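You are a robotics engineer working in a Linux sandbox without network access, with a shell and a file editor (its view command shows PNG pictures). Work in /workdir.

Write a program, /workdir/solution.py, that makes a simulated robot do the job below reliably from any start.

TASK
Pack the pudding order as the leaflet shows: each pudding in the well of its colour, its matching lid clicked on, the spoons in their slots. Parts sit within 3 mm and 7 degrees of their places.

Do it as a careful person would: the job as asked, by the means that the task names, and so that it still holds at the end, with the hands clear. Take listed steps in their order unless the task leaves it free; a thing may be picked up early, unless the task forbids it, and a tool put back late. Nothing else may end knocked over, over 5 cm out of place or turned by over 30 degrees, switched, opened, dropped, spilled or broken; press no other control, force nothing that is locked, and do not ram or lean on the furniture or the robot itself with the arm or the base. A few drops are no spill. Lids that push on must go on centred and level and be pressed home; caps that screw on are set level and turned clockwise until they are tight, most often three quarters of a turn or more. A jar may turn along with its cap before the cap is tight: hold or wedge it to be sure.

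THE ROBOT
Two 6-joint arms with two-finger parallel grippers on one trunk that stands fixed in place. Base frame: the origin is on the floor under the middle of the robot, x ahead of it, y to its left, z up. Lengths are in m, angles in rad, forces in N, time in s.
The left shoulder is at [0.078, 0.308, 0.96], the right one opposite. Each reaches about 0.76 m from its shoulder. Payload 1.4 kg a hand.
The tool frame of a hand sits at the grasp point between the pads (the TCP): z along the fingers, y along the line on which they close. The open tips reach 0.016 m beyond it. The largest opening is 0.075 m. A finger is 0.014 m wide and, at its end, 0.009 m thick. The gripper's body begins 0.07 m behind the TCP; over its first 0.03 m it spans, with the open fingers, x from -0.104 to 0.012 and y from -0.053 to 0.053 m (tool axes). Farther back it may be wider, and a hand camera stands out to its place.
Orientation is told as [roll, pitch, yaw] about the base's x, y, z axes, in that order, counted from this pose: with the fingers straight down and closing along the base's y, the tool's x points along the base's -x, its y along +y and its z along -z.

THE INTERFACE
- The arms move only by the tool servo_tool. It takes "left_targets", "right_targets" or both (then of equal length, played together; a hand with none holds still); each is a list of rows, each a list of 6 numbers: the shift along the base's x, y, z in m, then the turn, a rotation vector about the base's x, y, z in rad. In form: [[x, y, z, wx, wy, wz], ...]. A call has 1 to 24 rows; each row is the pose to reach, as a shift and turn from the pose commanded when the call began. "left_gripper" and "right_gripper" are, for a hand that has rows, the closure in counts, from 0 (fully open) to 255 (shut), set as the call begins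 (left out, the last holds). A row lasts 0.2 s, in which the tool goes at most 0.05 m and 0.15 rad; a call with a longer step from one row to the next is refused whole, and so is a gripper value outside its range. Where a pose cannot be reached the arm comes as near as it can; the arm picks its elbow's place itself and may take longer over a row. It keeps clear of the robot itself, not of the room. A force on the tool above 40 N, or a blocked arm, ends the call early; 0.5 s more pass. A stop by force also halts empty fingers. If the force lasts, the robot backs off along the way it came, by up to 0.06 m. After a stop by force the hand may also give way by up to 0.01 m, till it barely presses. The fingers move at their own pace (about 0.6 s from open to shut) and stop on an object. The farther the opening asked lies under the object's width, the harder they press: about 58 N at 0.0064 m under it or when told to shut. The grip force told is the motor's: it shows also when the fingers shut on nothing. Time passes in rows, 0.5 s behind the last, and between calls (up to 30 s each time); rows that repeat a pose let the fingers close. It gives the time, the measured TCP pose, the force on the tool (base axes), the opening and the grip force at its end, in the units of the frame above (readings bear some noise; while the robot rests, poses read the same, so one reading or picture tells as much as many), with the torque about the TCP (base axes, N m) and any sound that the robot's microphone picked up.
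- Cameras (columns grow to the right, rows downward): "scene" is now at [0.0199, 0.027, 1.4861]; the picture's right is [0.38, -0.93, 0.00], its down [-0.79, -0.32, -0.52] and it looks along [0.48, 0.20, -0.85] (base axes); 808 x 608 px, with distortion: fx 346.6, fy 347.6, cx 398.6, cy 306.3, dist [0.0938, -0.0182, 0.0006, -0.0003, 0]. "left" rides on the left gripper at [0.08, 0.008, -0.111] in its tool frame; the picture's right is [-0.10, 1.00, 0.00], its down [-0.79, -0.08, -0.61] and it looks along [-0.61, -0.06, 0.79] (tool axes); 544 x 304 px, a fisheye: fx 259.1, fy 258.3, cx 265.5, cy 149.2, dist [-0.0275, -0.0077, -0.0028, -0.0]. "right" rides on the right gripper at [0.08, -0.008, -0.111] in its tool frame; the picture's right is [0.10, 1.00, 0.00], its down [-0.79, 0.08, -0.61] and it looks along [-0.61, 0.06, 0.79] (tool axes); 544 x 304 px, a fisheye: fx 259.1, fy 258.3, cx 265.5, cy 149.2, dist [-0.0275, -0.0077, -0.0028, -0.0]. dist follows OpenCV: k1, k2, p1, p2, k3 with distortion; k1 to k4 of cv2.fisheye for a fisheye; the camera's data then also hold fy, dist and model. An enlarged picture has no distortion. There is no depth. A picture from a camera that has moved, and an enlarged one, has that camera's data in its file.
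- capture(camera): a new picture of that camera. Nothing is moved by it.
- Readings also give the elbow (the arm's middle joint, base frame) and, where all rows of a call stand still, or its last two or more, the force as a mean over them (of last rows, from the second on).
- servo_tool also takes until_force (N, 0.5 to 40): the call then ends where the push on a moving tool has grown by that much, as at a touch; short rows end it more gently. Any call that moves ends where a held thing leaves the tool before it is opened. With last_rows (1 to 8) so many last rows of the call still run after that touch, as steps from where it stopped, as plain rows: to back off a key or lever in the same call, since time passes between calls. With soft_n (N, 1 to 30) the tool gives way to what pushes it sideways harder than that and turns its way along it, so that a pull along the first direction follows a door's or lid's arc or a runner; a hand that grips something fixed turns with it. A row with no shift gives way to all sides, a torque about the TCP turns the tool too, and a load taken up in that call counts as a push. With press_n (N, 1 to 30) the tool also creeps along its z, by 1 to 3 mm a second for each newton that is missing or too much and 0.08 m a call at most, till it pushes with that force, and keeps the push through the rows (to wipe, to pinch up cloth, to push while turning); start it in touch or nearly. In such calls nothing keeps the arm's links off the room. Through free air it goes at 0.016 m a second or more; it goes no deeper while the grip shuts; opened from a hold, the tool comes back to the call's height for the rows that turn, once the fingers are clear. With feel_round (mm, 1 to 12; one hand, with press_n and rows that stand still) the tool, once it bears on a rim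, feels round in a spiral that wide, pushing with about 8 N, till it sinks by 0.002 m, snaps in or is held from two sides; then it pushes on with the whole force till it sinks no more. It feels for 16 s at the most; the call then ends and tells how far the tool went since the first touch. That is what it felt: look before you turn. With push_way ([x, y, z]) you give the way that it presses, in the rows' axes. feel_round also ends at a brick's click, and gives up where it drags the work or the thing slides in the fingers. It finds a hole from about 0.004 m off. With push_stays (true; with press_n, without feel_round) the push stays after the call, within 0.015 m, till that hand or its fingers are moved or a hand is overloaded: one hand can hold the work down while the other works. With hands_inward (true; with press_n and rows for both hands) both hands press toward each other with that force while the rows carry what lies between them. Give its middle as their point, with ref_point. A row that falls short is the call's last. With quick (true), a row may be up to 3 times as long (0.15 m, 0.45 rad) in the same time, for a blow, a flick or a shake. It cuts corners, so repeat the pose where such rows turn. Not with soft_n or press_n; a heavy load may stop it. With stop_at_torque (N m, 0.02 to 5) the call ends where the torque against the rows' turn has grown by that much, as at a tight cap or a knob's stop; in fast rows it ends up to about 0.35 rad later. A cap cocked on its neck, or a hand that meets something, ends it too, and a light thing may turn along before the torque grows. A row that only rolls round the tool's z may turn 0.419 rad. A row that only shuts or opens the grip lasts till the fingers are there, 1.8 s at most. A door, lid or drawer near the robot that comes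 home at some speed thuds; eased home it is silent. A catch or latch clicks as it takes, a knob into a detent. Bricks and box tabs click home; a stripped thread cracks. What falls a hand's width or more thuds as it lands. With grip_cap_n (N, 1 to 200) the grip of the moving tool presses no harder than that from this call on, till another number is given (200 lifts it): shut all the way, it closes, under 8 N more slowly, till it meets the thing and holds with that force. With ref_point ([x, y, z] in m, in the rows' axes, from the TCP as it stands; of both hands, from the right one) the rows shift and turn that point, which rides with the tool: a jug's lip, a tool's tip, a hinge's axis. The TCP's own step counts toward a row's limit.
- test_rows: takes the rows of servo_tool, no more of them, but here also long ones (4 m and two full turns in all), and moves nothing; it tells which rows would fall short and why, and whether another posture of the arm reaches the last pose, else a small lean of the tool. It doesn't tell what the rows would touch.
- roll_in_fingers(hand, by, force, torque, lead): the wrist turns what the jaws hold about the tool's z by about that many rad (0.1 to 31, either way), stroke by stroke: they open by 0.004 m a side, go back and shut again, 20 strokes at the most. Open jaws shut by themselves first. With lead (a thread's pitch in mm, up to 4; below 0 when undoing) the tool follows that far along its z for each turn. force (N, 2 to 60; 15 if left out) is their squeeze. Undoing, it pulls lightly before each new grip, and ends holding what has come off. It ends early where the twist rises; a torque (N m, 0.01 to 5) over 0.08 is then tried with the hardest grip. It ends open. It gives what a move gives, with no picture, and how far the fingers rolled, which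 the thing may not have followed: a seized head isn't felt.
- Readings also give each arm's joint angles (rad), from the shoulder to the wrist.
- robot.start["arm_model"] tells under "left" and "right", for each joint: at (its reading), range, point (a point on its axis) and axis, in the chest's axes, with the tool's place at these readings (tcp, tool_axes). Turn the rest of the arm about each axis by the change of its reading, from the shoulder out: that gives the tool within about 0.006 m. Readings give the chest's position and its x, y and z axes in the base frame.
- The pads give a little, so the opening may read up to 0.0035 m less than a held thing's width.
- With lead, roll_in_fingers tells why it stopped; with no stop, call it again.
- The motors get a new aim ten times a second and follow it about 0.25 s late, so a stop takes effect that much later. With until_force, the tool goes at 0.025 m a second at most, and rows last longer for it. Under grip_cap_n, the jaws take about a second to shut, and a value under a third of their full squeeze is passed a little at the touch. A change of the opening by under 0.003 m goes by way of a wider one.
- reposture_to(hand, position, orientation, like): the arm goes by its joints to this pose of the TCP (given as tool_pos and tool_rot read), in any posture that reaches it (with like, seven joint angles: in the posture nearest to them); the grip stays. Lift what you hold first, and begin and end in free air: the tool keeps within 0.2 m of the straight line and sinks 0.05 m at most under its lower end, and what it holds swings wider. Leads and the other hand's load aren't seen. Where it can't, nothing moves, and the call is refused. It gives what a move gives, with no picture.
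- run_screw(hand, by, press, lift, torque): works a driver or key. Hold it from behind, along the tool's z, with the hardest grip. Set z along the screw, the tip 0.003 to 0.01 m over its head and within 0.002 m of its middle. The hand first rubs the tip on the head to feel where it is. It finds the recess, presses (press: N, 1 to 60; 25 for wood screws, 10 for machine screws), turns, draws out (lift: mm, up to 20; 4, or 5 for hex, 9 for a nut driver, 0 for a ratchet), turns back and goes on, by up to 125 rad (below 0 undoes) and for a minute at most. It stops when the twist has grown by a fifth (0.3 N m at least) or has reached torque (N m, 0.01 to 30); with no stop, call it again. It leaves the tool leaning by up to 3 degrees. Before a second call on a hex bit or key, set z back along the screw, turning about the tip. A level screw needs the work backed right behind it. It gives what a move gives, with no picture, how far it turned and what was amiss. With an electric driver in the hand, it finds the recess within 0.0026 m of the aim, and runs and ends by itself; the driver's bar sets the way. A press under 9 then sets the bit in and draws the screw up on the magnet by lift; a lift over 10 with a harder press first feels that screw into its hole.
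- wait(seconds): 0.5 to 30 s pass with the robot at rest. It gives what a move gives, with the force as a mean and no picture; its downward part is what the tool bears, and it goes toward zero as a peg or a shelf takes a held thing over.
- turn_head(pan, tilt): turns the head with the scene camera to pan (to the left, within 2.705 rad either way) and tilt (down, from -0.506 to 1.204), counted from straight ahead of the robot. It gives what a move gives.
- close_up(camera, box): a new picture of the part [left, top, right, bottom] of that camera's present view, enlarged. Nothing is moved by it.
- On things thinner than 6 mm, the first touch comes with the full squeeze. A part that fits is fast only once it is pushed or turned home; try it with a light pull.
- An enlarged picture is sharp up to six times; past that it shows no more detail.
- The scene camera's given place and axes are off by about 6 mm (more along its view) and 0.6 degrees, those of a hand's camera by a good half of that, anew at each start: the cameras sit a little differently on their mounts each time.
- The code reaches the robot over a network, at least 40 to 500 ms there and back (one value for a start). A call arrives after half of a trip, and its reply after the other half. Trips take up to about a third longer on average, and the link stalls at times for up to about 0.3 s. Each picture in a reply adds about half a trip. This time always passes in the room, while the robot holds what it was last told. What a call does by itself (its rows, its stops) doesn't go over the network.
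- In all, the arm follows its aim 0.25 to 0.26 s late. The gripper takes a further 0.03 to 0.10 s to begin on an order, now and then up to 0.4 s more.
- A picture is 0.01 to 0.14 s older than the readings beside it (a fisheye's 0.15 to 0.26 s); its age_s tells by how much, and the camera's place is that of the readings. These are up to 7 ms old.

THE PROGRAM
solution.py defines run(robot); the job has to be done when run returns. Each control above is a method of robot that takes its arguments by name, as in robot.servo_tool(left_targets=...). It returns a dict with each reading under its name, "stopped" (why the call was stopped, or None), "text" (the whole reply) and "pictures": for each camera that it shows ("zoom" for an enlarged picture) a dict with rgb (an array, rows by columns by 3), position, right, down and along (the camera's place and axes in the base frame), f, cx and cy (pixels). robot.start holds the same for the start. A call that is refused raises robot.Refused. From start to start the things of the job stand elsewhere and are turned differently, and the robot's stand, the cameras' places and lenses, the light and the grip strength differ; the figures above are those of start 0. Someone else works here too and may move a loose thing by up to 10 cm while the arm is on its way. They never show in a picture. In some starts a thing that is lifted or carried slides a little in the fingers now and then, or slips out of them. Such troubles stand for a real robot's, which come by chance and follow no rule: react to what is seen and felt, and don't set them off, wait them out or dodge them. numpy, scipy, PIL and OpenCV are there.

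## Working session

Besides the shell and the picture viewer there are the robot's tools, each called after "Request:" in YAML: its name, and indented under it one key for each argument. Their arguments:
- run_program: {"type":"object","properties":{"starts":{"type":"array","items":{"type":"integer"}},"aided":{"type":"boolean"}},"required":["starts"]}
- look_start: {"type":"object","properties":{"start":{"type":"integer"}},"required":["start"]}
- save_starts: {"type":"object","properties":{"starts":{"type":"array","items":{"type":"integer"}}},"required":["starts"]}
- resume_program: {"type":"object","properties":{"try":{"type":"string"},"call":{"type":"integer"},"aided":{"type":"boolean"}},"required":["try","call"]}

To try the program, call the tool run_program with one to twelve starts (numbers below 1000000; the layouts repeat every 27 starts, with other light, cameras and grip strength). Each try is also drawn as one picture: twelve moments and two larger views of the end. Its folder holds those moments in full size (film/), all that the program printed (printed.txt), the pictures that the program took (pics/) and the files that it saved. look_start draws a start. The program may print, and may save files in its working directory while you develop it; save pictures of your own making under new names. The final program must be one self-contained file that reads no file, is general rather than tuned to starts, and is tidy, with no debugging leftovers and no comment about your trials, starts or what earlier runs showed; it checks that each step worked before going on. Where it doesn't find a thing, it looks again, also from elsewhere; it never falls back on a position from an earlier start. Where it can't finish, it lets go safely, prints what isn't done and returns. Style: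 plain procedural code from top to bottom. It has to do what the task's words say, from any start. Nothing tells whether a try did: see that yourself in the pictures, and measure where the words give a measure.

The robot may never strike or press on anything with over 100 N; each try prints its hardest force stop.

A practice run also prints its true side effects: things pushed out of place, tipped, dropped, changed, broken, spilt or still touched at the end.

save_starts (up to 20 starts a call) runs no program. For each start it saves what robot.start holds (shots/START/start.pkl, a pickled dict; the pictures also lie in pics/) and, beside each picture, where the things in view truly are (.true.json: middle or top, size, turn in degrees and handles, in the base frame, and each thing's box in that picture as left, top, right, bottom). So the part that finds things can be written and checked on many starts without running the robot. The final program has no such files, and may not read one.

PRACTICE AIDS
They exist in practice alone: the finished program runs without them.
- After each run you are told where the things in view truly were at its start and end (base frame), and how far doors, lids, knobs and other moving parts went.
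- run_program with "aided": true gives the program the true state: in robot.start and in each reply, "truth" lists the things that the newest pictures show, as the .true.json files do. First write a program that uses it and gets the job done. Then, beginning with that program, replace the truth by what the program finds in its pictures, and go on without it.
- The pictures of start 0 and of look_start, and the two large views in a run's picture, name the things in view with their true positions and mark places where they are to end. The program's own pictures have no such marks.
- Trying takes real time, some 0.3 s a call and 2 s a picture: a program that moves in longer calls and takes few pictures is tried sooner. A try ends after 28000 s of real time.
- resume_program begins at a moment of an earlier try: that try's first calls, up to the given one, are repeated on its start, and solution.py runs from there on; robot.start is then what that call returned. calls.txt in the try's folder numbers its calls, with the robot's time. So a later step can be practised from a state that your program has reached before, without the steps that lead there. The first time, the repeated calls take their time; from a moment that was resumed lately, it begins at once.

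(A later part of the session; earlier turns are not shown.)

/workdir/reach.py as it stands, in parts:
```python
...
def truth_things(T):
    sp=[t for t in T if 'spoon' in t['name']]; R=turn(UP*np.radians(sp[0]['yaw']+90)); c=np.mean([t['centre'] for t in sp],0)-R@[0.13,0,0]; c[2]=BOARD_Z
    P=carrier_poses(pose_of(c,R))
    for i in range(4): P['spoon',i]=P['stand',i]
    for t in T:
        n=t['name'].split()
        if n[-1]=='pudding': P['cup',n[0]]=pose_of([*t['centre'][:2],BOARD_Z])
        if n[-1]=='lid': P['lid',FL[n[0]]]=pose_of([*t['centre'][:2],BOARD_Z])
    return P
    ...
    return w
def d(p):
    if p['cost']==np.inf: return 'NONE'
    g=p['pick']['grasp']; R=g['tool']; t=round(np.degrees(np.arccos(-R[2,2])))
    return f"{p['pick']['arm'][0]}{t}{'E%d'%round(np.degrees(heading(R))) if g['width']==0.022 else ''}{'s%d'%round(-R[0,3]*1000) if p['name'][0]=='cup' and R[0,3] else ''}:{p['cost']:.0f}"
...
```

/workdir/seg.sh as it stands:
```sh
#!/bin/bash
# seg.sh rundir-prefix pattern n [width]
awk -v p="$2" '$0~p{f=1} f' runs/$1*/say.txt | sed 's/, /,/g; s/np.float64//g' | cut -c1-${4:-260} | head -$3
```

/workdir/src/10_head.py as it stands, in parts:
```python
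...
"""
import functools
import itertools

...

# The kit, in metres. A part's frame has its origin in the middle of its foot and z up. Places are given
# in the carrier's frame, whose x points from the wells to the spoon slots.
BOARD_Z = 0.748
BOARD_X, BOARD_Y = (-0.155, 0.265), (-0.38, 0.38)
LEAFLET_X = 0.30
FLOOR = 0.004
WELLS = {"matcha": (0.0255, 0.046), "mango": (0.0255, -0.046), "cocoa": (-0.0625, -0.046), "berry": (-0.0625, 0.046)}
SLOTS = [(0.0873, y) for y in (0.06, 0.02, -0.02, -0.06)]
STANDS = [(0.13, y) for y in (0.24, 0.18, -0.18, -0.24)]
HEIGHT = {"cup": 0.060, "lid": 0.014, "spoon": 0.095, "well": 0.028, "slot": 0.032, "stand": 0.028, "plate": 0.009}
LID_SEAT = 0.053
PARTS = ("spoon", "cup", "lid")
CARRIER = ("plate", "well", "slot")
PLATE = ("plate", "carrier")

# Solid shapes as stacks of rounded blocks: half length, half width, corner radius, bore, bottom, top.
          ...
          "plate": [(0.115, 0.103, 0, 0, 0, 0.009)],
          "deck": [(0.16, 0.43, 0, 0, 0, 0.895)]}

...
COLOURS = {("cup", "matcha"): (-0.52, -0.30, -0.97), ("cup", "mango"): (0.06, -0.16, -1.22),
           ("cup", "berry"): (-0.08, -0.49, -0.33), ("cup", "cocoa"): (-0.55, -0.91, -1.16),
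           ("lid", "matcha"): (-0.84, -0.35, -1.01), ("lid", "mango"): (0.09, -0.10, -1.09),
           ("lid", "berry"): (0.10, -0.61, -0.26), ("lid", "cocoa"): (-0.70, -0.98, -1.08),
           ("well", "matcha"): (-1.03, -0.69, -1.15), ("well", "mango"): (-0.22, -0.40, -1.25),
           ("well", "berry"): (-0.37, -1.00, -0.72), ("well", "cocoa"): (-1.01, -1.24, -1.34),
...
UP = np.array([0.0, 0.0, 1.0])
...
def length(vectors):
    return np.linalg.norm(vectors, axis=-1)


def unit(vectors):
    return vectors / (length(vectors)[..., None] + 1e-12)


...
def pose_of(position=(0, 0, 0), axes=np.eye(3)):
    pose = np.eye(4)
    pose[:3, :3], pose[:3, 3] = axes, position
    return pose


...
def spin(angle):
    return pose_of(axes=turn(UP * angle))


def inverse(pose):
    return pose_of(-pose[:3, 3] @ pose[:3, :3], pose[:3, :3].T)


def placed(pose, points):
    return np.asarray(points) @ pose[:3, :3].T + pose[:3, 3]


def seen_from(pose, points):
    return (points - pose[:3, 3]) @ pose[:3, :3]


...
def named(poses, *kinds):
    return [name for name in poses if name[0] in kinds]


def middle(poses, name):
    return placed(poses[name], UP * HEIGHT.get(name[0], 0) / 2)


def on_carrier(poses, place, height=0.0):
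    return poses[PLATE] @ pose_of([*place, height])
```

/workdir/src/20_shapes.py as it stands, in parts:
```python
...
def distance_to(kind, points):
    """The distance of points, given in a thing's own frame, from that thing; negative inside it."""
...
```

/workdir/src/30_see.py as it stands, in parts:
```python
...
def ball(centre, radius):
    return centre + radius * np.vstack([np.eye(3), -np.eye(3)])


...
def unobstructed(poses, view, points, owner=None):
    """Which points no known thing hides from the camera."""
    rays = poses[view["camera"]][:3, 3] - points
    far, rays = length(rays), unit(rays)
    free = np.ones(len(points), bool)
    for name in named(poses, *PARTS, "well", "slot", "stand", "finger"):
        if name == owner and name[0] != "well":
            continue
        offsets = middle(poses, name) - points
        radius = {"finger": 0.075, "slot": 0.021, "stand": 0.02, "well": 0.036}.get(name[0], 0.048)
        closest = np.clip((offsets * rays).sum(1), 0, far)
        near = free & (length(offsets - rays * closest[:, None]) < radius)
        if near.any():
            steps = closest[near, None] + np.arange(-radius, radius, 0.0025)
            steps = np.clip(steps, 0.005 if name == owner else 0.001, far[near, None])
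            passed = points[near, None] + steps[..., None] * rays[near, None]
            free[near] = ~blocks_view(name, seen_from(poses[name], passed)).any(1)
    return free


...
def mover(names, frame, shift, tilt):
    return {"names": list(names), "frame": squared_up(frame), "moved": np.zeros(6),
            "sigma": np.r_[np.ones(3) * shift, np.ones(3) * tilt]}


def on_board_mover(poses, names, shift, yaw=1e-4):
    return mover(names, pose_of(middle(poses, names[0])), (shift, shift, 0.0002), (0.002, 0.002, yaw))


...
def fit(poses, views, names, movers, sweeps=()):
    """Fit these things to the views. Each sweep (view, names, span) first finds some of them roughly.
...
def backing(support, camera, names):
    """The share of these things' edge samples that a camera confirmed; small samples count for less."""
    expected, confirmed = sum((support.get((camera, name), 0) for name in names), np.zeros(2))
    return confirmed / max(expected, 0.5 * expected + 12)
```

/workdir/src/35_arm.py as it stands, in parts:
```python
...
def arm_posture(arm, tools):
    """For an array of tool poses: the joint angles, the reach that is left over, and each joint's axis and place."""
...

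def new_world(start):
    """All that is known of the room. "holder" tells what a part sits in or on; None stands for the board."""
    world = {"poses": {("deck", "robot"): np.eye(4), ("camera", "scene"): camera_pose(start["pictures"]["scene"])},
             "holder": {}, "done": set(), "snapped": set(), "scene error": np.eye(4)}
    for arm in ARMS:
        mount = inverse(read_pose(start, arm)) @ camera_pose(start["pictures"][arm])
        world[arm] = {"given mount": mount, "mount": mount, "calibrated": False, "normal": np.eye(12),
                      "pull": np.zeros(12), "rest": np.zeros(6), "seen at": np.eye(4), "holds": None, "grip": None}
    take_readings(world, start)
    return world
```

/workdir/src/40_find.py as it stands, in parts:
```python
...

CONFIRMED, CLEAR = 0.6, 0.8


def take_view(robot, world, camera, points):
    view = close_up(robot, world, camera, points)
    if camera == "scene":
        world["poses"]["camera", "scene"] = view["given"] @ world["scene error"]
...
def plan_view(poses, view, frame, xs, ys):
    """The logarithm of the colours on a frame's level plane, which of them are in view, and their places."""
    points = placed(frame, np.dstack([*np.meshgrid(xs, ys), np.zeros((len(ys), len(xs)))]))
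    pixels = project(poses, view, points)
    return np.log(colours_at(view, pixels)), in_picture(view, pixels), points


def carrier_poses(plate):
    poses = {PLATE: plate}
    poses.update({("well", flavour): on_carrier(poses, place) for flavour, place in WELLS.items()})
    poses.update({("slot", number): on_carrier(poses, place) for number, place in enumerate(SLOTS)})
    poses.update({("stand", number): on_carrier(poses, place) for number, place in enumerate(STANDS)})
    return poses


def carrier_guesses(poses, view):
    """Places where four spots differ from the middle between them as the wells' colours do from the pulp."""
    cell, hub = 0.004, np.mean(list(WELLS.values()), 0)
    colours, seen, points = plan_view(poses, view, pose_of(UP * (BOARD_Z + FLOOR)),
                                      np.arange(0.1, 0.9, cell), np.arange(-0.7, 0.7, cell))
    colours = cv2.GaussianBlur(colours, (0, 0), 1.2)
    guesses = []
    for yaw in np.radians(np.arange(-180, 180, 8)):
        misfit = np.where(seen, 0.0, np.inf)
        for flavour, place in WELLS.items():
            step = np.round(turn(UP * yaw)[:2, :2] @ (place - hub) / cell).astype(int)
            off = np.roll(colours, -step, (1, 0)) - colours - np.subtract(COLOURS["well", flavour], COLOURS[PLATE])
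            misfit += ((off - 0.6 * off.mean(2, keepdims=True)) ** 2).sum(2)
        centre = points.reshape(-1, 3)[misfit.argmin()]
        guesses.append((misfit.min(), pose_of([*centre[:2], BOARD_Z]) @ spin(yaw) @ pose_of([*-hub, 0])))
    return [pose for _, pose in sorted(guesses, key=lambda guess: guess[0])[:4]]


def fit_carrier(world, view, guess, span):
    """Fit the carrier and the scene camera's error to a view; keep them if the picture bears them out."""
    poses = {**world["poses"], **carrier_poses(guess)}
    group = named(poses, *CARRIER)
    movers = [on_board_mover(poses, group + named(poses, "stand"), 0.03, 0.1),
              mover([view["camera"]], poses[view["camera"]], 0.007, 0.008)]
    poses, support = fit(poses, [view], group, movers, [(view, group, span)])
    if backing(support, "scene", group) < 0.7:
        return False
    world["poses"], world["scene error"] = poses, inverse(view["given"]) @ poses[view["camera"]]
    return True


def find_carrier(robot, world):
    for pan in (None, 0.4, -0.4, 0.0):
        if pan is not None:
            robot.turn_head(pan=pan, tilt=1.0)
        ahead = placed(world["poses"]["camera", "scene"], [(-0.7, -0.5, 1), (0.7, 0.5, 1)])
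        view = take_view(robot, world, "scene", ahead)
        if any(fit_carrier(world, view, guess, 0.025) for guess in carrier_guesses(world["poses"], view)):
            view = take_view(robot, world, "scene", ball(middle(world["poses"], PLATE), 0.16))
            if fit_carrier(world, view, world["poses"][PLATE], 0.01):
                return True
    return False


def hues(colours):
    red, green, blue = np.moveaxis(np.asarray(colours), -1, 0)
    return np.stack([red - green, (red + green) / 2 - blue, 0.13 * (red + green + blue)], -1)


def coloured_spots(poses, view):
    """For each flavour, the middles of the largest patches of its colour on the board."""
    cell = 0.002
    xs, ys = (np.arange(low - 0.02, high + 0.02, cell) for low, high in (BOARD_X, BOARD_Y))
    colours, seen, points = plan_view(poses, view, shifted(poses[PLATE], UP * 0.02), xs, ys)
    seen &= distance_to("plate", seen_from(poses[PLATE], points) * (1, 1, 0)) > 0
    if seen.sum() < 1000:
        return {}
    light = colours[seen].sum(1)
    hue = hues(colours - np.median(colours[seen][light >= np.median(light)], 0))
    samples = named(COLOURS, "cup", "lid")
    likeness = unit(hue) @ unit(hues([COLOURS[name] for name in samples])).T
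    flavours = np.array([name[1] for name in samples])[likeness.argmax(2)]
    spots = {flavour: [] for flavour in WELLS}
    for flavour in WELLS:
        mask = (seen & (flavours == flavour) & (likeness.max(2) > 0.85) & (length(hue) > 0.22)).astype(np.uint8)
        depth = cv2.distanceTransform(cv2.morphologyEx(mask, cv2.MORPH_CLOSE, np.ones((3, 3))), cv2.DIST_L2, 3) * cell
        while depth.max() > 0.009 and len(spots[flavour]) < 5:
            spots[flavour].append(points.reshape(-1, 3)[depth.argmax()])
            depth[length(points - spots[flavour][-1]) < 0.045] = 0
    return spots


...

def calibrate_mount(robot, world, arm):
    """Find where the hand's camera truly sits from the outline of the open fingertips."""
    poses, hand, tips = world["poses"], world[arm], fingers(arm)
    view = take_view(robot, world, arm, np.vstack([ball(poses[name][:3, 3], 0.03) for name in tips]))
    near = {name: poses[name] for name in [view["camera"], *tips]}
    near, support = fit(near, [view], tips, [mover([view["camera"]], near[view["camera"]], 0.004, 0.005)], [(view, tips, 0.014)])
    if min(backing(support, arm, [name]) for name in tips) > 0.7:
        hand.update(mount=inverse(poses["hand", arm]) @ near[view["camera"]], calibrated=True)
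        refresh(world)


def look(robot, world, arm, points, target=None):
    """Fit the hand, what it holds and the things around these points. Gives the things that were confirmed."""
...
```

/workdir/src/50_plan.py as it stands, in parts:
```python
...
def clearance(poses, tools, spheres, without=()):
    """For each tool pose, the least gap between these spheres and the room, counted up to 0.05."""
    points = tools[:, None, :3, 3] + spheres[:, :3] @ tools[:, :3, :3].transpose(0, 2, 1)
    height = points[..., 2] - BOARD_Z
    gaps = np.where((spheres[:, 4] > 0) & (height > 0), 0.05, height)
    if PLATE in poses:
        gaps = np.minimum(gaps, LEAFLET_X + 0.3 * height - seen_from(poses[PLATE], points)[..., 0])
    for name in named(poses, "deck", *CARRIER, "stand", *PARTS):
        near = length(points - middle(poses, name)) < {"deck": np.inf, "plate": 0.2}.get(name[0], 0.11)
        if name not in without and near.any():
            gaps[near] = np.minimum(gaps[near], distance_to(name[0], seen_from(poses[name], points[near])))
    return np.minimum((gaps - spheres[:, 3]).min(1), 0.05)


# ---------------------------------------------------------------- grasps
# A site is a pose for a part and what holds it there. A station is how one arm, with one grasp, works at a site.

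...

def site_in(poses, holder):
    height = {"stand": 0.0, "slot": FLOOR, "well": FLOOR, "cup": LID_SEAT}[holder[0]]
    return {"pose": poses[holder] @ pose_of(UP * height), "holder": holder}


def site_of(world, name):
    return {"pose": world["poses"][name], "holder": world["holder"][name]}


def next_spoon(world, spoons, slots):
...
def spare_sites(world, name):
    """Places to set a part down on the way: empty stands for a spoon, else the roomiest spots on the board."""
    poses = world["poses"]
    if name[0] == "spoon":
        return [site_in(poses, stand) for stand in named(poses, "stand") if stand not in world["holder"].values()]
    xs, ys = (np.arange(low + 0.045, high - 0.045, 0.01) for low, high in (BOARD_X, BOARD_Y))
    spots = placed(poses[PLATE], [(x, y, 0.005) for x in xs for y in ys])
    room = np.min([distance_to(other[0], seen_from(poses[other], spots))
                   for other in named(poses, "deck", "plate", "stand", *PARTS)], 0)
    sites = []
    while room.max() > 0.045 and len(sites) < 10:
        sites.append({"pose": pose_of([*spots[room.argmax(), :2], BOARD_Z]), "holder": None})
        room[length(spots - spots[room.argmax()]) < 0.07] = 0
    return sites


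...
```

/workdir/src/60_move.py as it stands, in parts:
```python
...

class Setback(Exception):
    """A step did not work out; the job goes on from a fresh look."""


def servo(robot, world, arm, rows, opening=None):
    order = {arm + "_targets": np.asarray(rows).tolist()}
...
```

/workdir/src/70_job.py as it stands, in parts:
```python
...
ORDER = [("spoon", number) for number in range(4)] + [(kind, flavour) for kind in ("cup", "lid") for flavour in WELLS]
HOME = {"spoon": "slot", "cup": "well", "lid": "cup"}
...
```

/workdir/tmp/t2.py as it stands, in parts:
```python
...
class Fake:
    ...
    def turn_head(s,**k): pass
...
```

```bash
cd /workdir; for r in 010_start0 011_start31 011_start36 013_start39 013_start41; do echo $r; awk '/PICK/{p=$0} /_gripper.: 255/{getline; print substr(p,index(p,"PICK")+5,48), "|", substr($0,index($0,"cmd"),120)}' runs/$r/say.txt | sed 's/, /,/g; s/np.float64//g' | grep spoon; done; ./seg.sh 013_start39 "PICK spoon:3" 14 200
```

```text
010_start0
spoon:1 l 0 0.003 spin 89.5 cost 0.2 stand:1 [45 | cmd [0.1,0.0,48.0] [-0.0,-0.0,-0.0] miss [0.6,-0.3,-7.0] [-0.1,0.5,0.0] F [-1.3,-0.2,-0.1] w 1.7 58.2   
spoon:0 l 10 0.003 spin 88.8 cost 0.2 stand:0 [4 | cmd [0.5,0.2,47.9] [0.0,0.0,0.0] miss [0.1,-1.3,-7.0] [-0.4,0.8,-0.1] F [0.4,0.6,-0.8] w 1.5 58.0   
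spoon:2 l 10 0.003 spin -90.3 cost 0.1 stand:2 [ | cmd [0.6,-0.4,48.0] [-0.0,-0.0,-0.0] miss [-2.0,2.7,-6.8] [0.7,0.8,0.0] F [-6.5,2.9,-1.1] w 1.5 57.4   
spoon:3 l 20 0.003 spin -90.0 cost 0.3 stand:3 [ | cmd [0.6,-0.4,48.0] [-0.0,-0.0,-0.0] miss [-1.6,0.4,-5.4] [0.3,0.3,0.0] F [7.0,-4.3,1.1] w 1.6 57.8   
011_start31
spoon:0 l 10 0.003 spin 89.9 cost 0.4 stand:0 [5 | cmd [-0.0,-0.0,48.0] [0.0,-0.0,-0.0] miss [-0.4,-0.6,-6.0] [-0.0,1.0,0.0] F [-1.2,0.1,-1.1] w 1.6 56.7   
spoon:1 l 10 0.003 spin -89.9 cost 0.3 stand:1 [ | cmd [-0.5,0.1,48.1] [0.0,-0.0,-0.0] miss [-2.5,0.6,-6.0] [0.0,0.7,-0.0] F [-1.2,0.1,-1.0] w 1.3 56.7   
spoon:2 r 30 0.003 spin 90.0 cost 0.4 stand:2 [5 | cmd [-0.0,-0.0,48.0] [0.0,-0.0,0.0] miss [-1.0,1.4,-7.4] [-0.1,0.6,0.2] F [4.5,0.8,0.2] w 1.1 57.4   
spoon:3 r 20 0.003 spin 90.5 cost 0.3 stand:3 [5 | cmd [-0.2,-0.0,48.0] [-0.0,-0.0,-0.0] miss [0.0,-0.5,-6.6] [-0.1,0.5,0.0] F [-0.4,0.0,-0.3] w 2.0 57.0   
011_start36
spoon:0 r 50 0.003 spin 45.4 cost 0.1 stand:0 [6 | cmd [0.1,0.0,48.0] [-0.0,-0.0,0.0] miss [-2.3,-0.6,-11.8] [-0.5,0.9,0.1] F [-0.3,-0.7,-1.8] w 1.8 56.3   
spoon:1 r 40 0.003 spin 45.2 cost 0.0 stand:1 [6 | cmd [0.1,0.0,48.0] [-0.0,-0.0,-0.0] miss [-0.9,-2.9,-9.8] [-0.4,0.9,-0.1] F [-6.4,-2.9,-2.6] w 1.7 56.1   
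spoon:2 r 10 0.003 spin 45.4 cost 0.1 stand:2 [3 | cmd [-0.0,-0.1,48.0] [-0.0,0.0,-0.0] miss [-1.9,-0.4,-4.4] [-0.0,0.8,-0.1] F [0.0,0.5,-1.0] w 1.4 56.2   
spoon:3 r 10 0.003 spin 45.9 cost 0.1 stand:3 [3 | cmd [-0.1,-0.1,47.9] [-0.0,-0.0,0.0] miss [-1.8,-0.3,-2.5] [0.1,0.6,0.0] F [-0.5,1.3,-2.2] w 1.8 56.2   
013_start39
spoon:1 l 70 0.022 spin -33.8 cost 0.1 stand:1 [ | cmd [-0.1,0.1,48.0] [0.0,-0.0,-0.0] miss [-1.3,1.6,-13.3] [0.3,0.8,-0.1] F [-3.4,0.5,-1.3] w 18.8 56.1   
spoon:0 l 78 0.022 spin -23.1 cost 0.4 stand:0 [ | cmd [-0.1,0.0,48.0] [0.0,-0.0,-0.0] miss [-5.0,1.8,-43.6] [0.5,4.1,2.5] F [-9.6,2.6,0.9] w 15.6 55.2   
spoon:2 r 40 0.003 spin 44.3 cost 0.1 stand:2 [4 | cmd [-0.2,-0.0,48.1] [0.0,0.0,0.0] miss [-3.6,-2.3,-7.3] [-0.3,0.8,0.1] F [0.5,-0.1,-0.9] w 1.3 56.2   
spoon:3 r 30 0.003 spin 45.1 cost 0.1 stand:3 [4 | cmd [-0.4,-0.0,48.0] [-0.0,-0.0,0.0] miss [-0.9,0.7,-4.4] [-0.4,0.5,-0.2] F [1.0,-0.3,-1.6] w 0.0 40.9   
013_start41
spoon:1 r 50 0.003 spin 44.5 cost 0.4 stand:1 [6 | cmd [-0.4,-0.1,48.1] [0.0,-0.0,-0.0] miss [-2.1,-0.9,-10.5] [-0.4,0.9,0.0] F [-1.6,-0.1,-0.5] w 1.1 51.0   
spoon:0 r 65 0.003 spin 44.6 cost 0.3 stand:0 [7 | cmd [-0.4,-0.2,48.2] [-0.0,-0.0,-0.0] miss [-1.0,-0.2,-11.3] [-0.3,0.7,0.1] F [4.4,1.5,-0.8] w 1.5 51.5   
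spoon:3 r 10 0.003 spin 44.6 cost 0.1 stand:3 [3 | cmd [-0.6,0.1,48.0] [-0.0,0.0,0.0] miss [-1.2,-0.5,-3.7] [0.1,0.6,-0.1] F [-0.4,0.7,-1.0] w 1.0 51.1   
spoon:2 r 20 0.003 spin 44.5 cost 0.1 stand:2 [4 | cmd [-0.6,0.1,48.0] [-0.0,0.0,0.0] miss [-1.3,0.4,-4.5] [-0.0,0.5,0.1] F [-0.7,-0.4,-1.2] w 1.5 50.9   
[93 244] PICK spoon:3 r 30 0.003 spin 45.1 cost 0.1 stand:3 [452.8,-209.7,748.3] real 409
[94 257]   servo r 21 cmd [337.7,279.4,-103.7] [-9.5,-30.7,118.1] miss [-1.8,-3.2,-0.1] [-0.2,-0.1,-0.3] F [-2.1,-0.5,-0.7] w 25.1 0.0 {'right_gripper': 170}  
[95 259]   servo r 3 cmd [0.1,0.0,-12.0] [-0.0,-0.0,-0.0] miss [3.0,0.7,3.3] [-0.0,-0.4,0.0] F [0.4,-0.2,0.9] w 25.1 0.0   
[97 259] LOOK fit81 r spoon:3 ok hand [-1.0,-0.8,3.1] [0.2,0.2,0.0] bias [5.6,-10.0,-4.2] [-2.5,1.4,0.3]  target [-0.6,-0.1,0.4] [-0.1,0.6,-0.5] fix [0.97,0.76] r/sp3=0.97 r/limat=0.98 r/liber=0.91 r/
[98 264]   servo r 8 cmd [0.6,3.3,-49.2] [-0.3,1.0,-0.4] miss [-0.1,1.2,-1.1] [0.3,-0.2,0.6] F [2.1,-0.9,0.9] w 25.1 0.0   
[98 264]  homed [0.1,-1.2,-0.9] in 0
[99 265]   servo r 1 cmd [0.0,0.0,0.0] [0.0,0.0,0.0] miss [-0.3,-0.7,-0.6] [-0.2,0.2,-0.1] F [0.1,-0.3,0.3] w 1.8 56.1 {'right_gripper': 255}  
[100 267]   servo r 5 cmd [-0.4,-0.0,48.0] [-0.0,-0.0,0.0] miss [-0.9,0.7,-4.4] [-0.4,0.5,-0.2] F [1.0,-0.3,-1.6] w 0.0 40.9   
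[100 267] RAISE it has slipped out of the fingers
[101 269]   wait 44.3 0.0 None
[101 269] SETBACK {'spoon:0': 3,'spoon:3': 1}
[102 270]   servo r 21 cmd [-309.0,-260.2,103.7] [5.5,27.1,-108.4] miss [309.2,259.7,-103.4] [-5.5,-27.1,108.4] F [-0.4,0.2,0.6] w 0.0 41.1  stopped in row 1 (right hand): the held thing left the tool
[102 270] RAISE the right arm was stopped: stopped in row 1 (right hand): the held thing left the tool; the commanded pose is now the measured one
[102 270] Traceback (most recent call last):
```

```bash
cd /workdir; export OMP_NUM_THREADS=1; sed -i "s/:{p\['cost'\]:.0f}\"/:{p['cost']:.0f}{sp(p)}\"/" reach.py; python3 - <<'EOF'
s=open('/workdir/reach.py').read()
s=s.replace("def d(p):","def sp(p):\n    v=[arm_posture(q['arm'],(q['site']['pose']@q['turn']@q['grasp']['tool'])[None])['spare'][0]*1000 for q in (p['pick'],p['put'])]\n    return f'({v[0]:.0f},{v[1]:.0f})' if min(v)<25 else ''\ndef d(p):")
open('/workdir/reach.py','w').write(s)
EOF
(python3 reach.py "range(0,14)" > tmp/r1.txt &  python3 reach.py "range(14,27)" > tmp/r2.txt; wait); cat tmp/r1.txt tmp/r2.txt
```

```text
Traceback (most recent call last):
  File "/workdir/reach.py", line 35, in <module>
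    a,b=next_spoon(w,sp,sl); out.append(f'{a[1]}>{b[1]}'); do(w,a,b,out); sp.remove(a); sl.remove(b)
                                                           ~~^^^^^^^^^^^
  File "/workdir/reach.py", line 26, in do
    p=plan_transfer(w,n,h); m=p['name']; out.append(('' if m==n else f'[{m[0]}{m[1]}]')+d(p))
                                                                                        ~^^^
  File "/workdir/reach.py", line 23, in d
    return f"{p['pick']['arm'][0]}{t}{'E%d'%round(np.degrees(heading(R))) if g['width']==0.022 else ''}{'s%d'%round(-R[0,3]*1000) if p['name'][0]=='cup' and R[0,3] else ''}:{p['cost']:.0f}{sp(p)}"
                                                                                                                                                                                             ~~^^^
TypeError: 'list' object is not callable
Traceback (most recent call last):
  File "/workdir/reach.py", line 35, in <module>
    a,b=next_spoon(w,sp,sl); out.append(f'{a[1]}>{b[1]}'); do(w,a,b,out); sp.remove(a); sl.remove(b)
                                                           ~~^^^^^^^^^^^
  File "/workdir/reach.py", line 26, in do
    p=plan_transfer(w,n,h); m=p['name']; out.append(('' if m==n else f'[{m[0]}{m[1]}]')+d(p))
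                                                                                        ~^^^
  File "/workdir/reach.py", line 23, in d
    return f"{p['pick']['arm'][0]}{t}{'E%d'%round(np.degrees(heading(R))) if g['width']==0.022 else ''}{'s%d'%round(-R[0,3]*1000) if p['name'][0]=='cup' and R[0,3] else ''}:{p['cost']:.0f}{sp(p)}"
                                                                                                                                                                                             ~~^^^
TypeError: 'list' object is not callable
```

```bash
cd /workdir; export OMP_NUM_THREADS=1; sed -i 's/def sp(p)/def spr(p)/; s/{sp(p)}/{spr(p)}/' reach.py; ls runs/013_start39/film; cat runs/013_start39/printed.txt | tail -5; (python3 reach.py "range(0,14)" > tmp/r1.txt &  python3 reach.py "range(14,27)" > tmp/r2.txt; wait); cat tmp/r1.txt tmp/r2.txt
```

```text
00_0s.png
01_13s.png
02_45s.png
03_56s.png
04_70s.png
05_100s.png
06_119s.png
07_149s.png
08_179s.png
09_212s.png
10_243s.png
11_270s.png
spoon 0 it is not where it was seen
spoon 3 it has slipped out of the fingers
"the {arm} arm was stopped: {reply['stopped']}")
<run_path>.Setback: the right arm was stopped: stopped in row 1 (right hand): the held thing left the tool; the commanded pose is now the measured one
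Still running in the background as job /tmp/bash_jobs.1000/010f2e0a16ff (pid 4069).
```

View /workdir/runs/013_start39/film.png

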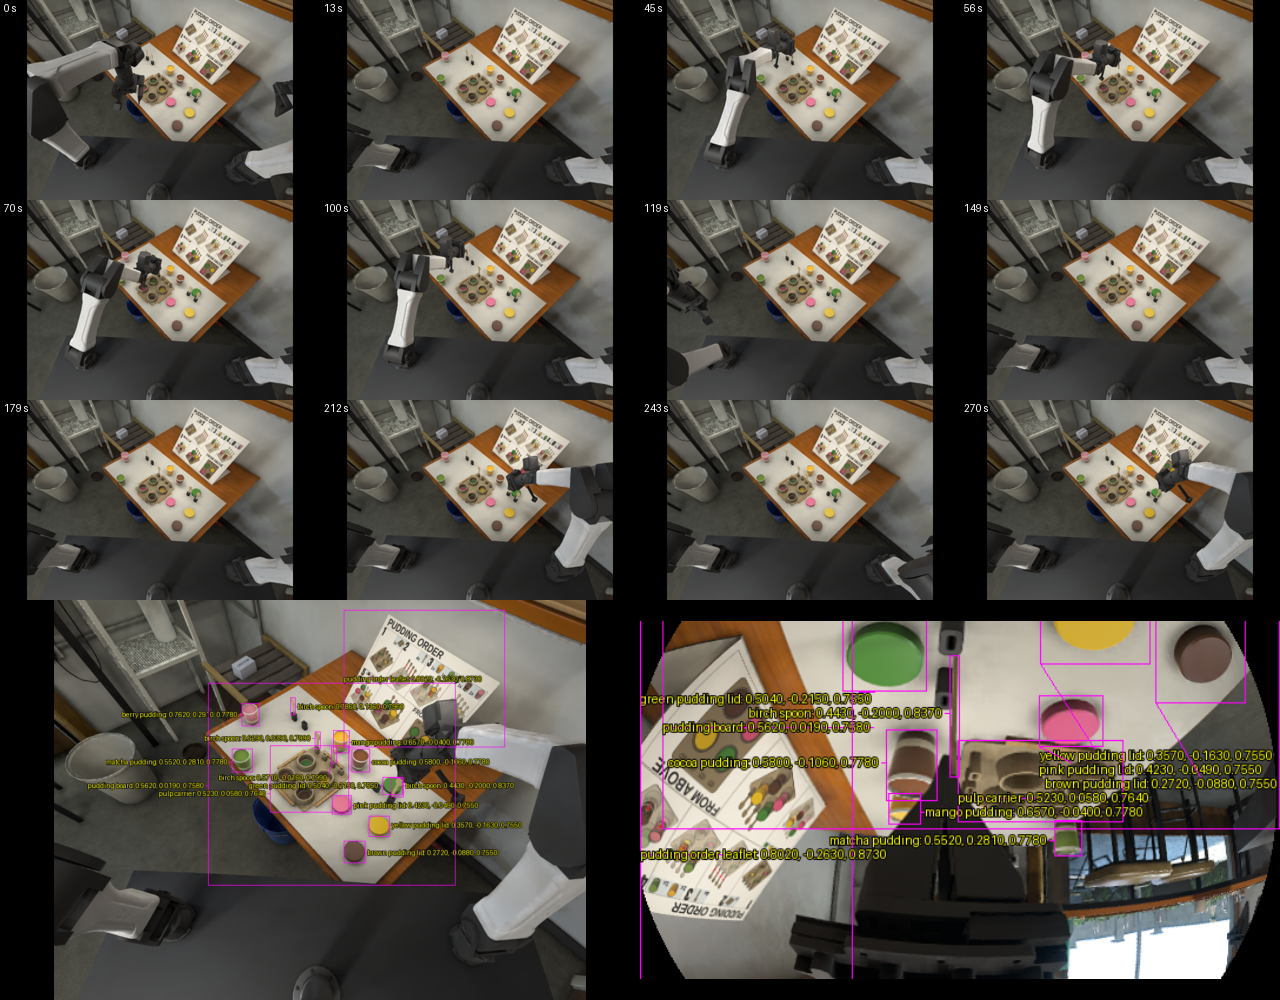

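```bash
cd /workdir; cat tmp/r1.txt tmp/r2.txt | sed 's/[0-9]>[0-9] //g'
```

```text
0 l0:1 l10:1 l10:0 l20:1 | l15:2 l22:0 l12:0 l0:0 | l10:0 r25:0 l10:0 l10:0 27 32
1 r50:1 r65:3 r10:0 r20:0 | l22:0 l32:1(17,94) r42:1(16,276) l12:0 | r10:0 l18:0 r10:0 r10:0 22 28
2 l40:2 l10:2(24,44) r40:2 r30:2(25,40) | l32:0 l22:0 l12:0 l12:0 | r18:0 r10:0 r10:0 l32:1(18,224) 26 32
3 r58:2(22,149) r72:7(1,221) r10:0 r20:0 | l22:0 [cupcocoa]l32:5(23,141)>> l69s7:5(13,161) l12:0 l22:0 | l25:0 r10:0 r10:0 r18:0 40 67
4 l10:1 l10:0 r30:1 r20:1 | l22:0 l22:0 l22:0 l12:0 | l10:0 r18:1(23,90) r10:0 r25:0 36 43
5 l40:2 l10:2(24,44) r40:2 r30:2(25,40) | l22:0 l32:0 l12:0 l12:0 | r18:0 r25:1(21,113) r10:0 r10:0 30 36
6 r50:2(20,144) r72:3 r10:0 r20:1 | l32:0 l32:0 l12:0 l50:2(19,200) | r18:0 r10:0 r25:5 r10:0 26 31
7 r40:1 r58:2 r10:0 r10:0 | r60s7:3(22,277) l50:2(21,108) l12:0 l22:0 | r18:0 r0:0 r10:0 r25:1(18,148) 24 31
8 l10:0 l0:1 l10:0 l10:0 | l22:0 l22:0 l22:0 l12:0 | l10:0 l10:0 l10:0 l18:0 24 31
9 r50:1 r40:1 r10:0 r10:0 | l22:0 l32:0 r42:1(16,324) l12:0 | r10:0 r10:0 r18:0 r10:0 37 48
10 l10:0 l0:1 l10:0 l20:1 | l22:0 l22:0 l12:0(25,312) l12:0 | l0:1 l10:0 l18:0 l10:0 43 54
11 l10:1 l10:0 r30:1 r20:1 | l22:0 l22:0 l32:0 l12:0 | r25:0 r25:0 l18:0 r25:0 61 73
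12 l70E0:10(18,117) l70E23:12(9,154) r40:1 r30:1(194,25) | l32:0 r65s7:3 r22:0(22,45) l65s7:3 | r40:2(138,20) l25:0 l10:0 l10:0 45 56
13 l10:1 l10:0 r30:1 r20:1 | l22:0 l22:0 l12:0 l12:0 | r25:0 r18:0 r10:0 r25:0 50 60
14 r50:2(20,144) r72:3 r10:0 r20:1 | l32:0 r58:2 l32:0 l69s18:11(1,272) | r18:0 r25:3(25,165) r25:5 r10:0 24 32
15 l10:1 l0:1 l10:0 l10:0 | l22:0 l22:0 l22:0 l0:0 | l25:0 l10:0 l18:0 l10:0 22 27
16 l10:0 l20:1 r10:0 r20:1 | l22:0 l22:0 l12:0 l15:2 | r10:0 r10:0 r10:0 r10:0 29 36
17 l10:1 l0:1 l10:0 l10:0 | l22:0 l22:0 l12:0 l0:0 | l10:0 l10:0 l10:0 l10:0 42 49
18 l60E11:8 r58:2(22,185) r10:0 r20:0 | l22:0 r42:1 l65s7:3 | r25:1 l18:0 r18:0 38 43
19 r58:2(22,149) r72:7(1,221) r10:0 r20:0 | l32:0(24,86) r58:2 r12:0 l22:0 | l18:0(108,25) r10:0 r10:0 r18:0 29 36
20 r50:1 r65:3 r10:0 r20:0 | l22:0 l69s13:9(4,105) l12:0 r42:1(19,166) | r10:0 r10:0 r18:0 r0:1(22,36) 26 38
21 l10:1 l0:1 l10:0 l10:0 | l22:0 l22:0 l22:0 l0:0 | l10:0 l10:0 l10:0 l18:0(21,313) 25 31
22 l10:0 l0:1 l10:0 l10:0 | l22:0 l22:0 l32:1 l12:0 | l10:0 l10:0 l10:0 l10:0 24 30
23 l20:1 r10:0 r10:1 l20:1 | l22:0 l32:0 l12:0 l12:0 | r18:0 r10:0 r10:0 r18:0 42 53
24 l20:1 r10:0 r10:1 l20:1 | l22:0 l32:0 l12:0 l12:0 | r10:0 r25:0 r10:0 r18:0 55 67
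25 l40:2 l10:2(24,44) r40:2 r30:2(25,40) | l22:0 l22:0 l50:1 l12:0 | r18:0 l18:0 r10:0 r32:1 54 66
26 l20:1 r10:0 r10:1 l20:1 | l22:0 l22:0 l22:0(21,112) l12:0 | r25:0 r10:0 r10:0 r18:0(24,155) 54 65
```

```bash
cd /workdir; cp -r src old/src_v3; python3 - <<'EOF'
import re
def sub(f,a,b,n=1):
    s=open('src/'+f).read(); assert s.count(a)>=1,(f,a); open('src/'+f,'w').write(s.replace(a,b) if n==0 else s.replace(a,b,n))
# head
sub('10_head.py','import functools\n','import collections\nimport contextlib\nimport functools\n')
sub('10_head.py','''# The kit, in metres. A part's frame has its origin in the middle of its foot and z up. Places are given
# in the carrier's frame, whose x points from the wells to the spoon slots.''','''# The kit, in metres. A part's frame has its origin in the middle of its foot and z up. The carrier's x points
# from the wells to the spoon slots. The board's frame is that of the carrier as it is first found.''')
sub('10_head.py','PLATE = ("plate", "carrier")\n','PLATE, BOARD = ("plate", "carrier"), ("board", "kit")\nHOME = {"spoon": "slot", "cup": "well", "lid": "cup"}\nORDER = [("spoon", number) for number in range(4)] + [(kind, flavour) for kind in ("cup", "lid") for flavour in WELLS]\n')
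sub('10_head.py','BOARD_Z = 0.748\n','BOARD_Z, DECK_Z = 0.748, 0.895\n')
sub('10_head.py','(0.16, 0.43, 0, 0, 0, 0.895)','(0.16, 0.43, 0, 0, 0, DECK_Z)')
sub('10_head.py','''def on_carrier(poses, place, height=0.0):
    return poses[PLATE] @ pose_of([*place, height])
''','''def site_in(poses, holder):
    """A site is a pose for a part and what holds it there; None stands for the board."""
    height = {"stand": 0.0, "slot": FLOOR, "well": FLOOR, "cup": LID_SEAT}[holder[0]]
    return {"pose": poses[holder] @ pose_of(UP * height), "holder": holder}


def site_on_board(place):
    return {"pose": pose_of([*place[:2], BOARD_Z]), "holder": None}
''')
# see
sub('30_see.py','''    far, rays = length(rays), unit(rays)
    free = np.ones(len(points), bool)
''','''    at_deck_level = points + rays * np.clip((DECK_Z - 0.002 - points[:, 2:]) / np.maximum(rays[:, 2:], 1e-3), 0, 1)
    far, rays, free = length(rays), unit(rays), distance_to("deck", at_deck_level) > 0
''')
# arm
sub('35_arm.py','''"holder" tells what a part sits in or on; None stands for the board."""''','''"holder" tells what a part sits in or on."""''')
sub('35_arm.py','"snapped": set(), ','"snapped": set(), "failed": [], ')
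sub('35_arm.py','''def new_world(start):''','''def forget(world, name):
    """Note that a part is not where it was thought to be."""
    world["poses"].pop(name, None)
    world["holder"].pop(name, None)
    world["done"].discard(name)
    world["snapped"].discard(name)


def new_world(start):''')
s=open('src/40_find.py').read()
a=s.index('def carrier_poses'); b=s.index('def carrier_guesses')
s=s[:a]+'''def carrier_poses(plate):
    return {PLATE: plate, **{("well", flavour): plate @ pose_of([*place, 0]) for flavour, place in WELLS.items()},
            **{("slot", number): plate @ pose_of([*place, 0]) for number, place in enumerate(SLOTS)}}


def board_poses(board):
    return {BOARD: board, **{("stand", number): board @ pose_of([*place, 0]) for number, place in enumerate(STANDS)}}


def packed(world):
    """The parts that sit in the carrier."""
    return [name for name, holder in world["holder"].items() if holder and holder[0] in HOME.values()]


'''+s[b:]
a=s.index('def fit_carrier'); b=s.index('def hues')
s=s[:a]+'''def fit_carrier(world, view, guess, span):
    """Fit the carrier and the scene camera's error to a view; keep them if the picture bears them out."""
    poses = {**carrier_poses(guess), **world["poses"]}
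    group = named(poses, *CARRIER) + packed(world)
    poses.update({name: guess @ inverse(poses[PLATE]) @ poses[name] for name in group})
    movers = [on_board_mover(poses, group, 0.03, 0.1), mover([view["camera"]], poses[view["camera"]], 0.007, 0.008)]
    poses, support = fit(poses, [view], group, movers, [(view, group, span)] + [(view, group, 0.015)] * (span > 0.05))
    if backing(support, "scene", group) < 0.7:
        return False
    world["poses"].update(poses)
    world["scene error"] = inverse(view["given"]) @ poses[view["camera"]]
    return True


def find_carrier(robot, world):
    """Find the carrier by its colours or, if it has been moved, around its last place."""
    poses = world["poses"]
    for pan in (None, 0.4, -0.4, 0.0):
        if pan is not None:
            robot.turn_head(pan=pan, tilt=1.0)
        view = take_view(robot, world, "scene", placed(poses["camera", "scene"], [(-0.7, -0.5, 1), (0.7, 0.5, 1)]))
        guesses = [(guess, 0.025) for guess in carrier_guesses(poses, view)]
        guesses += [(poses[PLATE] @ spin(yaw), 0.11) for yaw in (0, 0.2, -0.2, 0.4, -0.4) if PLATE in poses]
        if any(fit_carrier(world, view, *guess) for guess in guesses):
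            view = take_view(robot, world, "scene", ball(middle(poses, PLATE), 0.16))
            if fit_carrier(world, view, poses[PLATE], 0.01):
                return poses.update(board_poses(poses.get(BOARD, poses[PLATE])))
    raise Setback("the carrier is not found")


'''+s[b:]
a=s.index('def coloured_spots'); b=s.index('def calibrate_mount')
s=s[:a]+'''def coloured_spots(poses, view, flavour):
    """The middles of the largest patches of a flavour's colour on the board that no known thing accounts for."""
    cell = 0.002
    colours, seen, points = plan_view(poses, view, poses[BOARD], np.arange(*BOARD_X, cell), np.arange(*BOARD_Y, cell))
    seen &= distance_to("plate", seen_from(poses[PLATE], points) + UP * FLOOR) > 0
    if seen.sum() < 1000:
        return []
    light = colours[seen].sum(1)
    hue = hues(colours - np.median(colours[seen][light >= np.median(light)], 0))
    samples = named(COLOURS, "cup", "lid")
    likeness = unit(hue) @ unit(hues([COLOURS[name] for name in samples])).T
    mask = seen & (np.array([name[1] for name in samples])[likeness.argmax(2)] == flavour)
    mask &= (likeness.max(2) > 0.85) & (length(hue) > 0.22)
    mask[mask] = unobstructed(poses, view, points[mask])
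    mask = cv2.morphologyEx(np.pad(mask, 2).astype(np.uint8), cv2.MORPH_CLOSE, np.ones((3, 3)))
    depth, spots = cv2.distanceTransform(mask, cv2.DIST_L2, 3)[2:-2, 2:-2] * cell, []
    while depth.max() > 0.007 and len(spots) < 8:
        spots.append(points.reshape(-1, 3)[depth.argmax()])
        depth[length(points - spots[-1]) < 0.045] = 0
    return spots


def likely_sites(world, view, name):
    """Where a missing part may be: in a free holder that takes it, or on a spot of its colour."""
    poses, (kind, label) = world["poses"], name
    holders = {"spoon": named(poses, "stand", "slot"), "cup": named(poses, "well"), "lid": {("cup", label)} & world["done"]}
    sites = [site_in(poses, holder) for holder in holders[kind] if holder not in world["holder"].values()]
    eye = poses[view["camera"]][:3, 3]
    for spot in coloured_spots(poses, view, label) if kind != "spoon" else ():
        sites.append(site_on_board(spot + (eye - spot) * 0.7 * HEIGHT[kind] / (eye[2] - spot[2])))
    return sites


def seek(world, views, name):
    """Try a missing part at each likely site, and note it at the one that the views bear out best."""
    poses, finds = world["poses"], []
    for view in views:
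        for site in likely_sites(world, view, name):
            tried, loose = {**poses, name: site["pose"]}, not site["holder"]
            movers = [on_board_mover(tried, [name], 0.03) if loose else part_mover(tried, name, site["holder"], True),
                      mover([view["camera"]], poses[view["camera"]], 0.003 if loose else 0.0005, 1e-4)]
            tried, support = fit(tried, [view], [name], movers, [(view, [name], 0.03)] * loose)
            finds.append((backing(support, view["camera"][1], [name]), tried[name], site["holder"]))
    share, pose, holder = max(finds, key=lambda find: find[0], default=(0, None, None))
    if share > 0.7:
        poses[name], world["holder"][name] = pose, holder


def part_mover(poses, name, holder, may_sit_high=False):
    """A mover for a part or stand that may be a little off its known pose."""
    if holder is None:
        return on_board_mover(poses, [name], 0.001 if name[0] == "stand" else 0.004)
    if holder[0] == "hand":
        return mover([name], poses[holder], (0.004, 0.002, 0.004), (0.015, 0.06, 0.015))
    return mover([name], poses[name], (0.001, 0.001, 0.003 if may_sit_high else 0.0005), 0.02)


def part_movers(world, names, target=None):
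    return [part_mover(world["poses"], name, world["holder"].get(name), name == target) for name in named(names, "stand", *PARTS)]


def adopt(world, poses, support, cameras, names):
    """Keep the fitted poses of the things that a camera confirmed, and tell which these are."""
    confirmed = [name for name in names if max(backing(support, camera, [name]) for camera in cameras) > CONFIRMED]
    world["poses"].update({name: poses[name] for name in confirmed})
    return confirmed


def survey(robot, world):
    """Check the whole board with the scene camera, and seek what is plainly gone. Gives the parts that are seen."""
    poses, camera = world["poses"], ("camera", "scene")
    halves = [[(x, y, z) for x in BOARD_X for y in (end, -0.1 * end) for z in (0, 0.06)] for end in BOARD_Y]
    for _ in range(3):
        if BOARD in poses:
            views = [take_view(robot, world, "scene", placed(poses[BOARD], half)) for half in halves]
            names, group = named(poses, *CARRIER, "stand", *PARTS), named(poses, *CARRIER) + packed(world)
            movers = [mover([camera], poses[camera], 0.003, 0.004), on_board_mover(poses, group, 0.002, 0.01)]
            fitted, support = fit(poses, views, names, movers + part_movers(world, names))
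            if backing(support, "scene", group) > 0.7:
                break
        find_carrier(robot, world)
    else:
        raise Setback("the carrier is not seen clearly")
    poses.update({name: fitted[name] for name in [camera, *group]})
    world["scene error"] = inverse(views[0]["given"]) @ poses[camera]
    seen = adopt(world, fitted, support, ["scene"], named(names, "stand", *PARTS))
    for name in named(names, *PARTS):
        if support["scene", name][0] > 30 and backing(support, "scene", [name]) < (0.35 if name in world["done"] else 0.5):
            forget(world, name)
    missing = [name for name in ORDER if name not in poses]
    for name in sorted(missing, key=lambda part: part[0]) * 2:
        if name not in poses:
            seek(world, views, name)
    return seen + [name for name in missing if name in poses]


'''+s[b:]
s=s.replace('''CONFIRMED, CLEAR = 0.6, 0.8
''','''CONFIRMED, CLEAR = 0.6, 0.8


class Setback(Exception):
    """A step did not work out; the job goes on from a fresh look."""
''')
open('src/40_find.py','w').write(s.rstrip('\n')+'\n\n\n')
sub('60_move.py','''class Setback(Exception):
    """A step did not work out; the job goes on from a fresh look."""


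''','')
# plan
sub('50_plan.py','''    if PLATE in poses:
        gaps = np.minimum(gaps, LEAFLET_X + 0.3 * height - seen_from(poses[PLATE], points)[..., 0])''','''    if BOARD in poses:
        gaps = np.minimum(gaps, LEAFLET_X + 0.3 * height - seen_from(poses[BOARD], points)[..., 0])''')
sub('50_plan.py','''def site_in(poses, holder):
    height = {"stand": 0.0, "slot": FLOOR, "well": FLOOR, "cup": LID_SEAT}[holder[0]]
    return {"pose": poses[holder] @ pose_of(UP * height), "holder": holder}


''','')
sub('50_plan.py','''# A site is a pose for a part and what holds it there. A station is how one arm, with one grasp, works at a site.''','''# A station is how one arm, with one grasp, works at a site.''')
sub('50_plan.py','placed(poses[PLATE], [(x, y, 0.005)','placed(poses[BOARD], [(x, y, 0.005)')
sub('50_plan.py','''sites.append({"pose": pose_of([*spots[room.argmax(), :2], BOARD_Z]), "holder": None})''','sites.append(site_on_board(spots[room.argmax()]))')
EOF
sed -i 's/P=carrier_poses(pose_of(c,R))/P={**carrier_poses(pose_of(c,R)),**board_poses(pose_of(c,R))}/' reach.py
```

```text
(no output)
```

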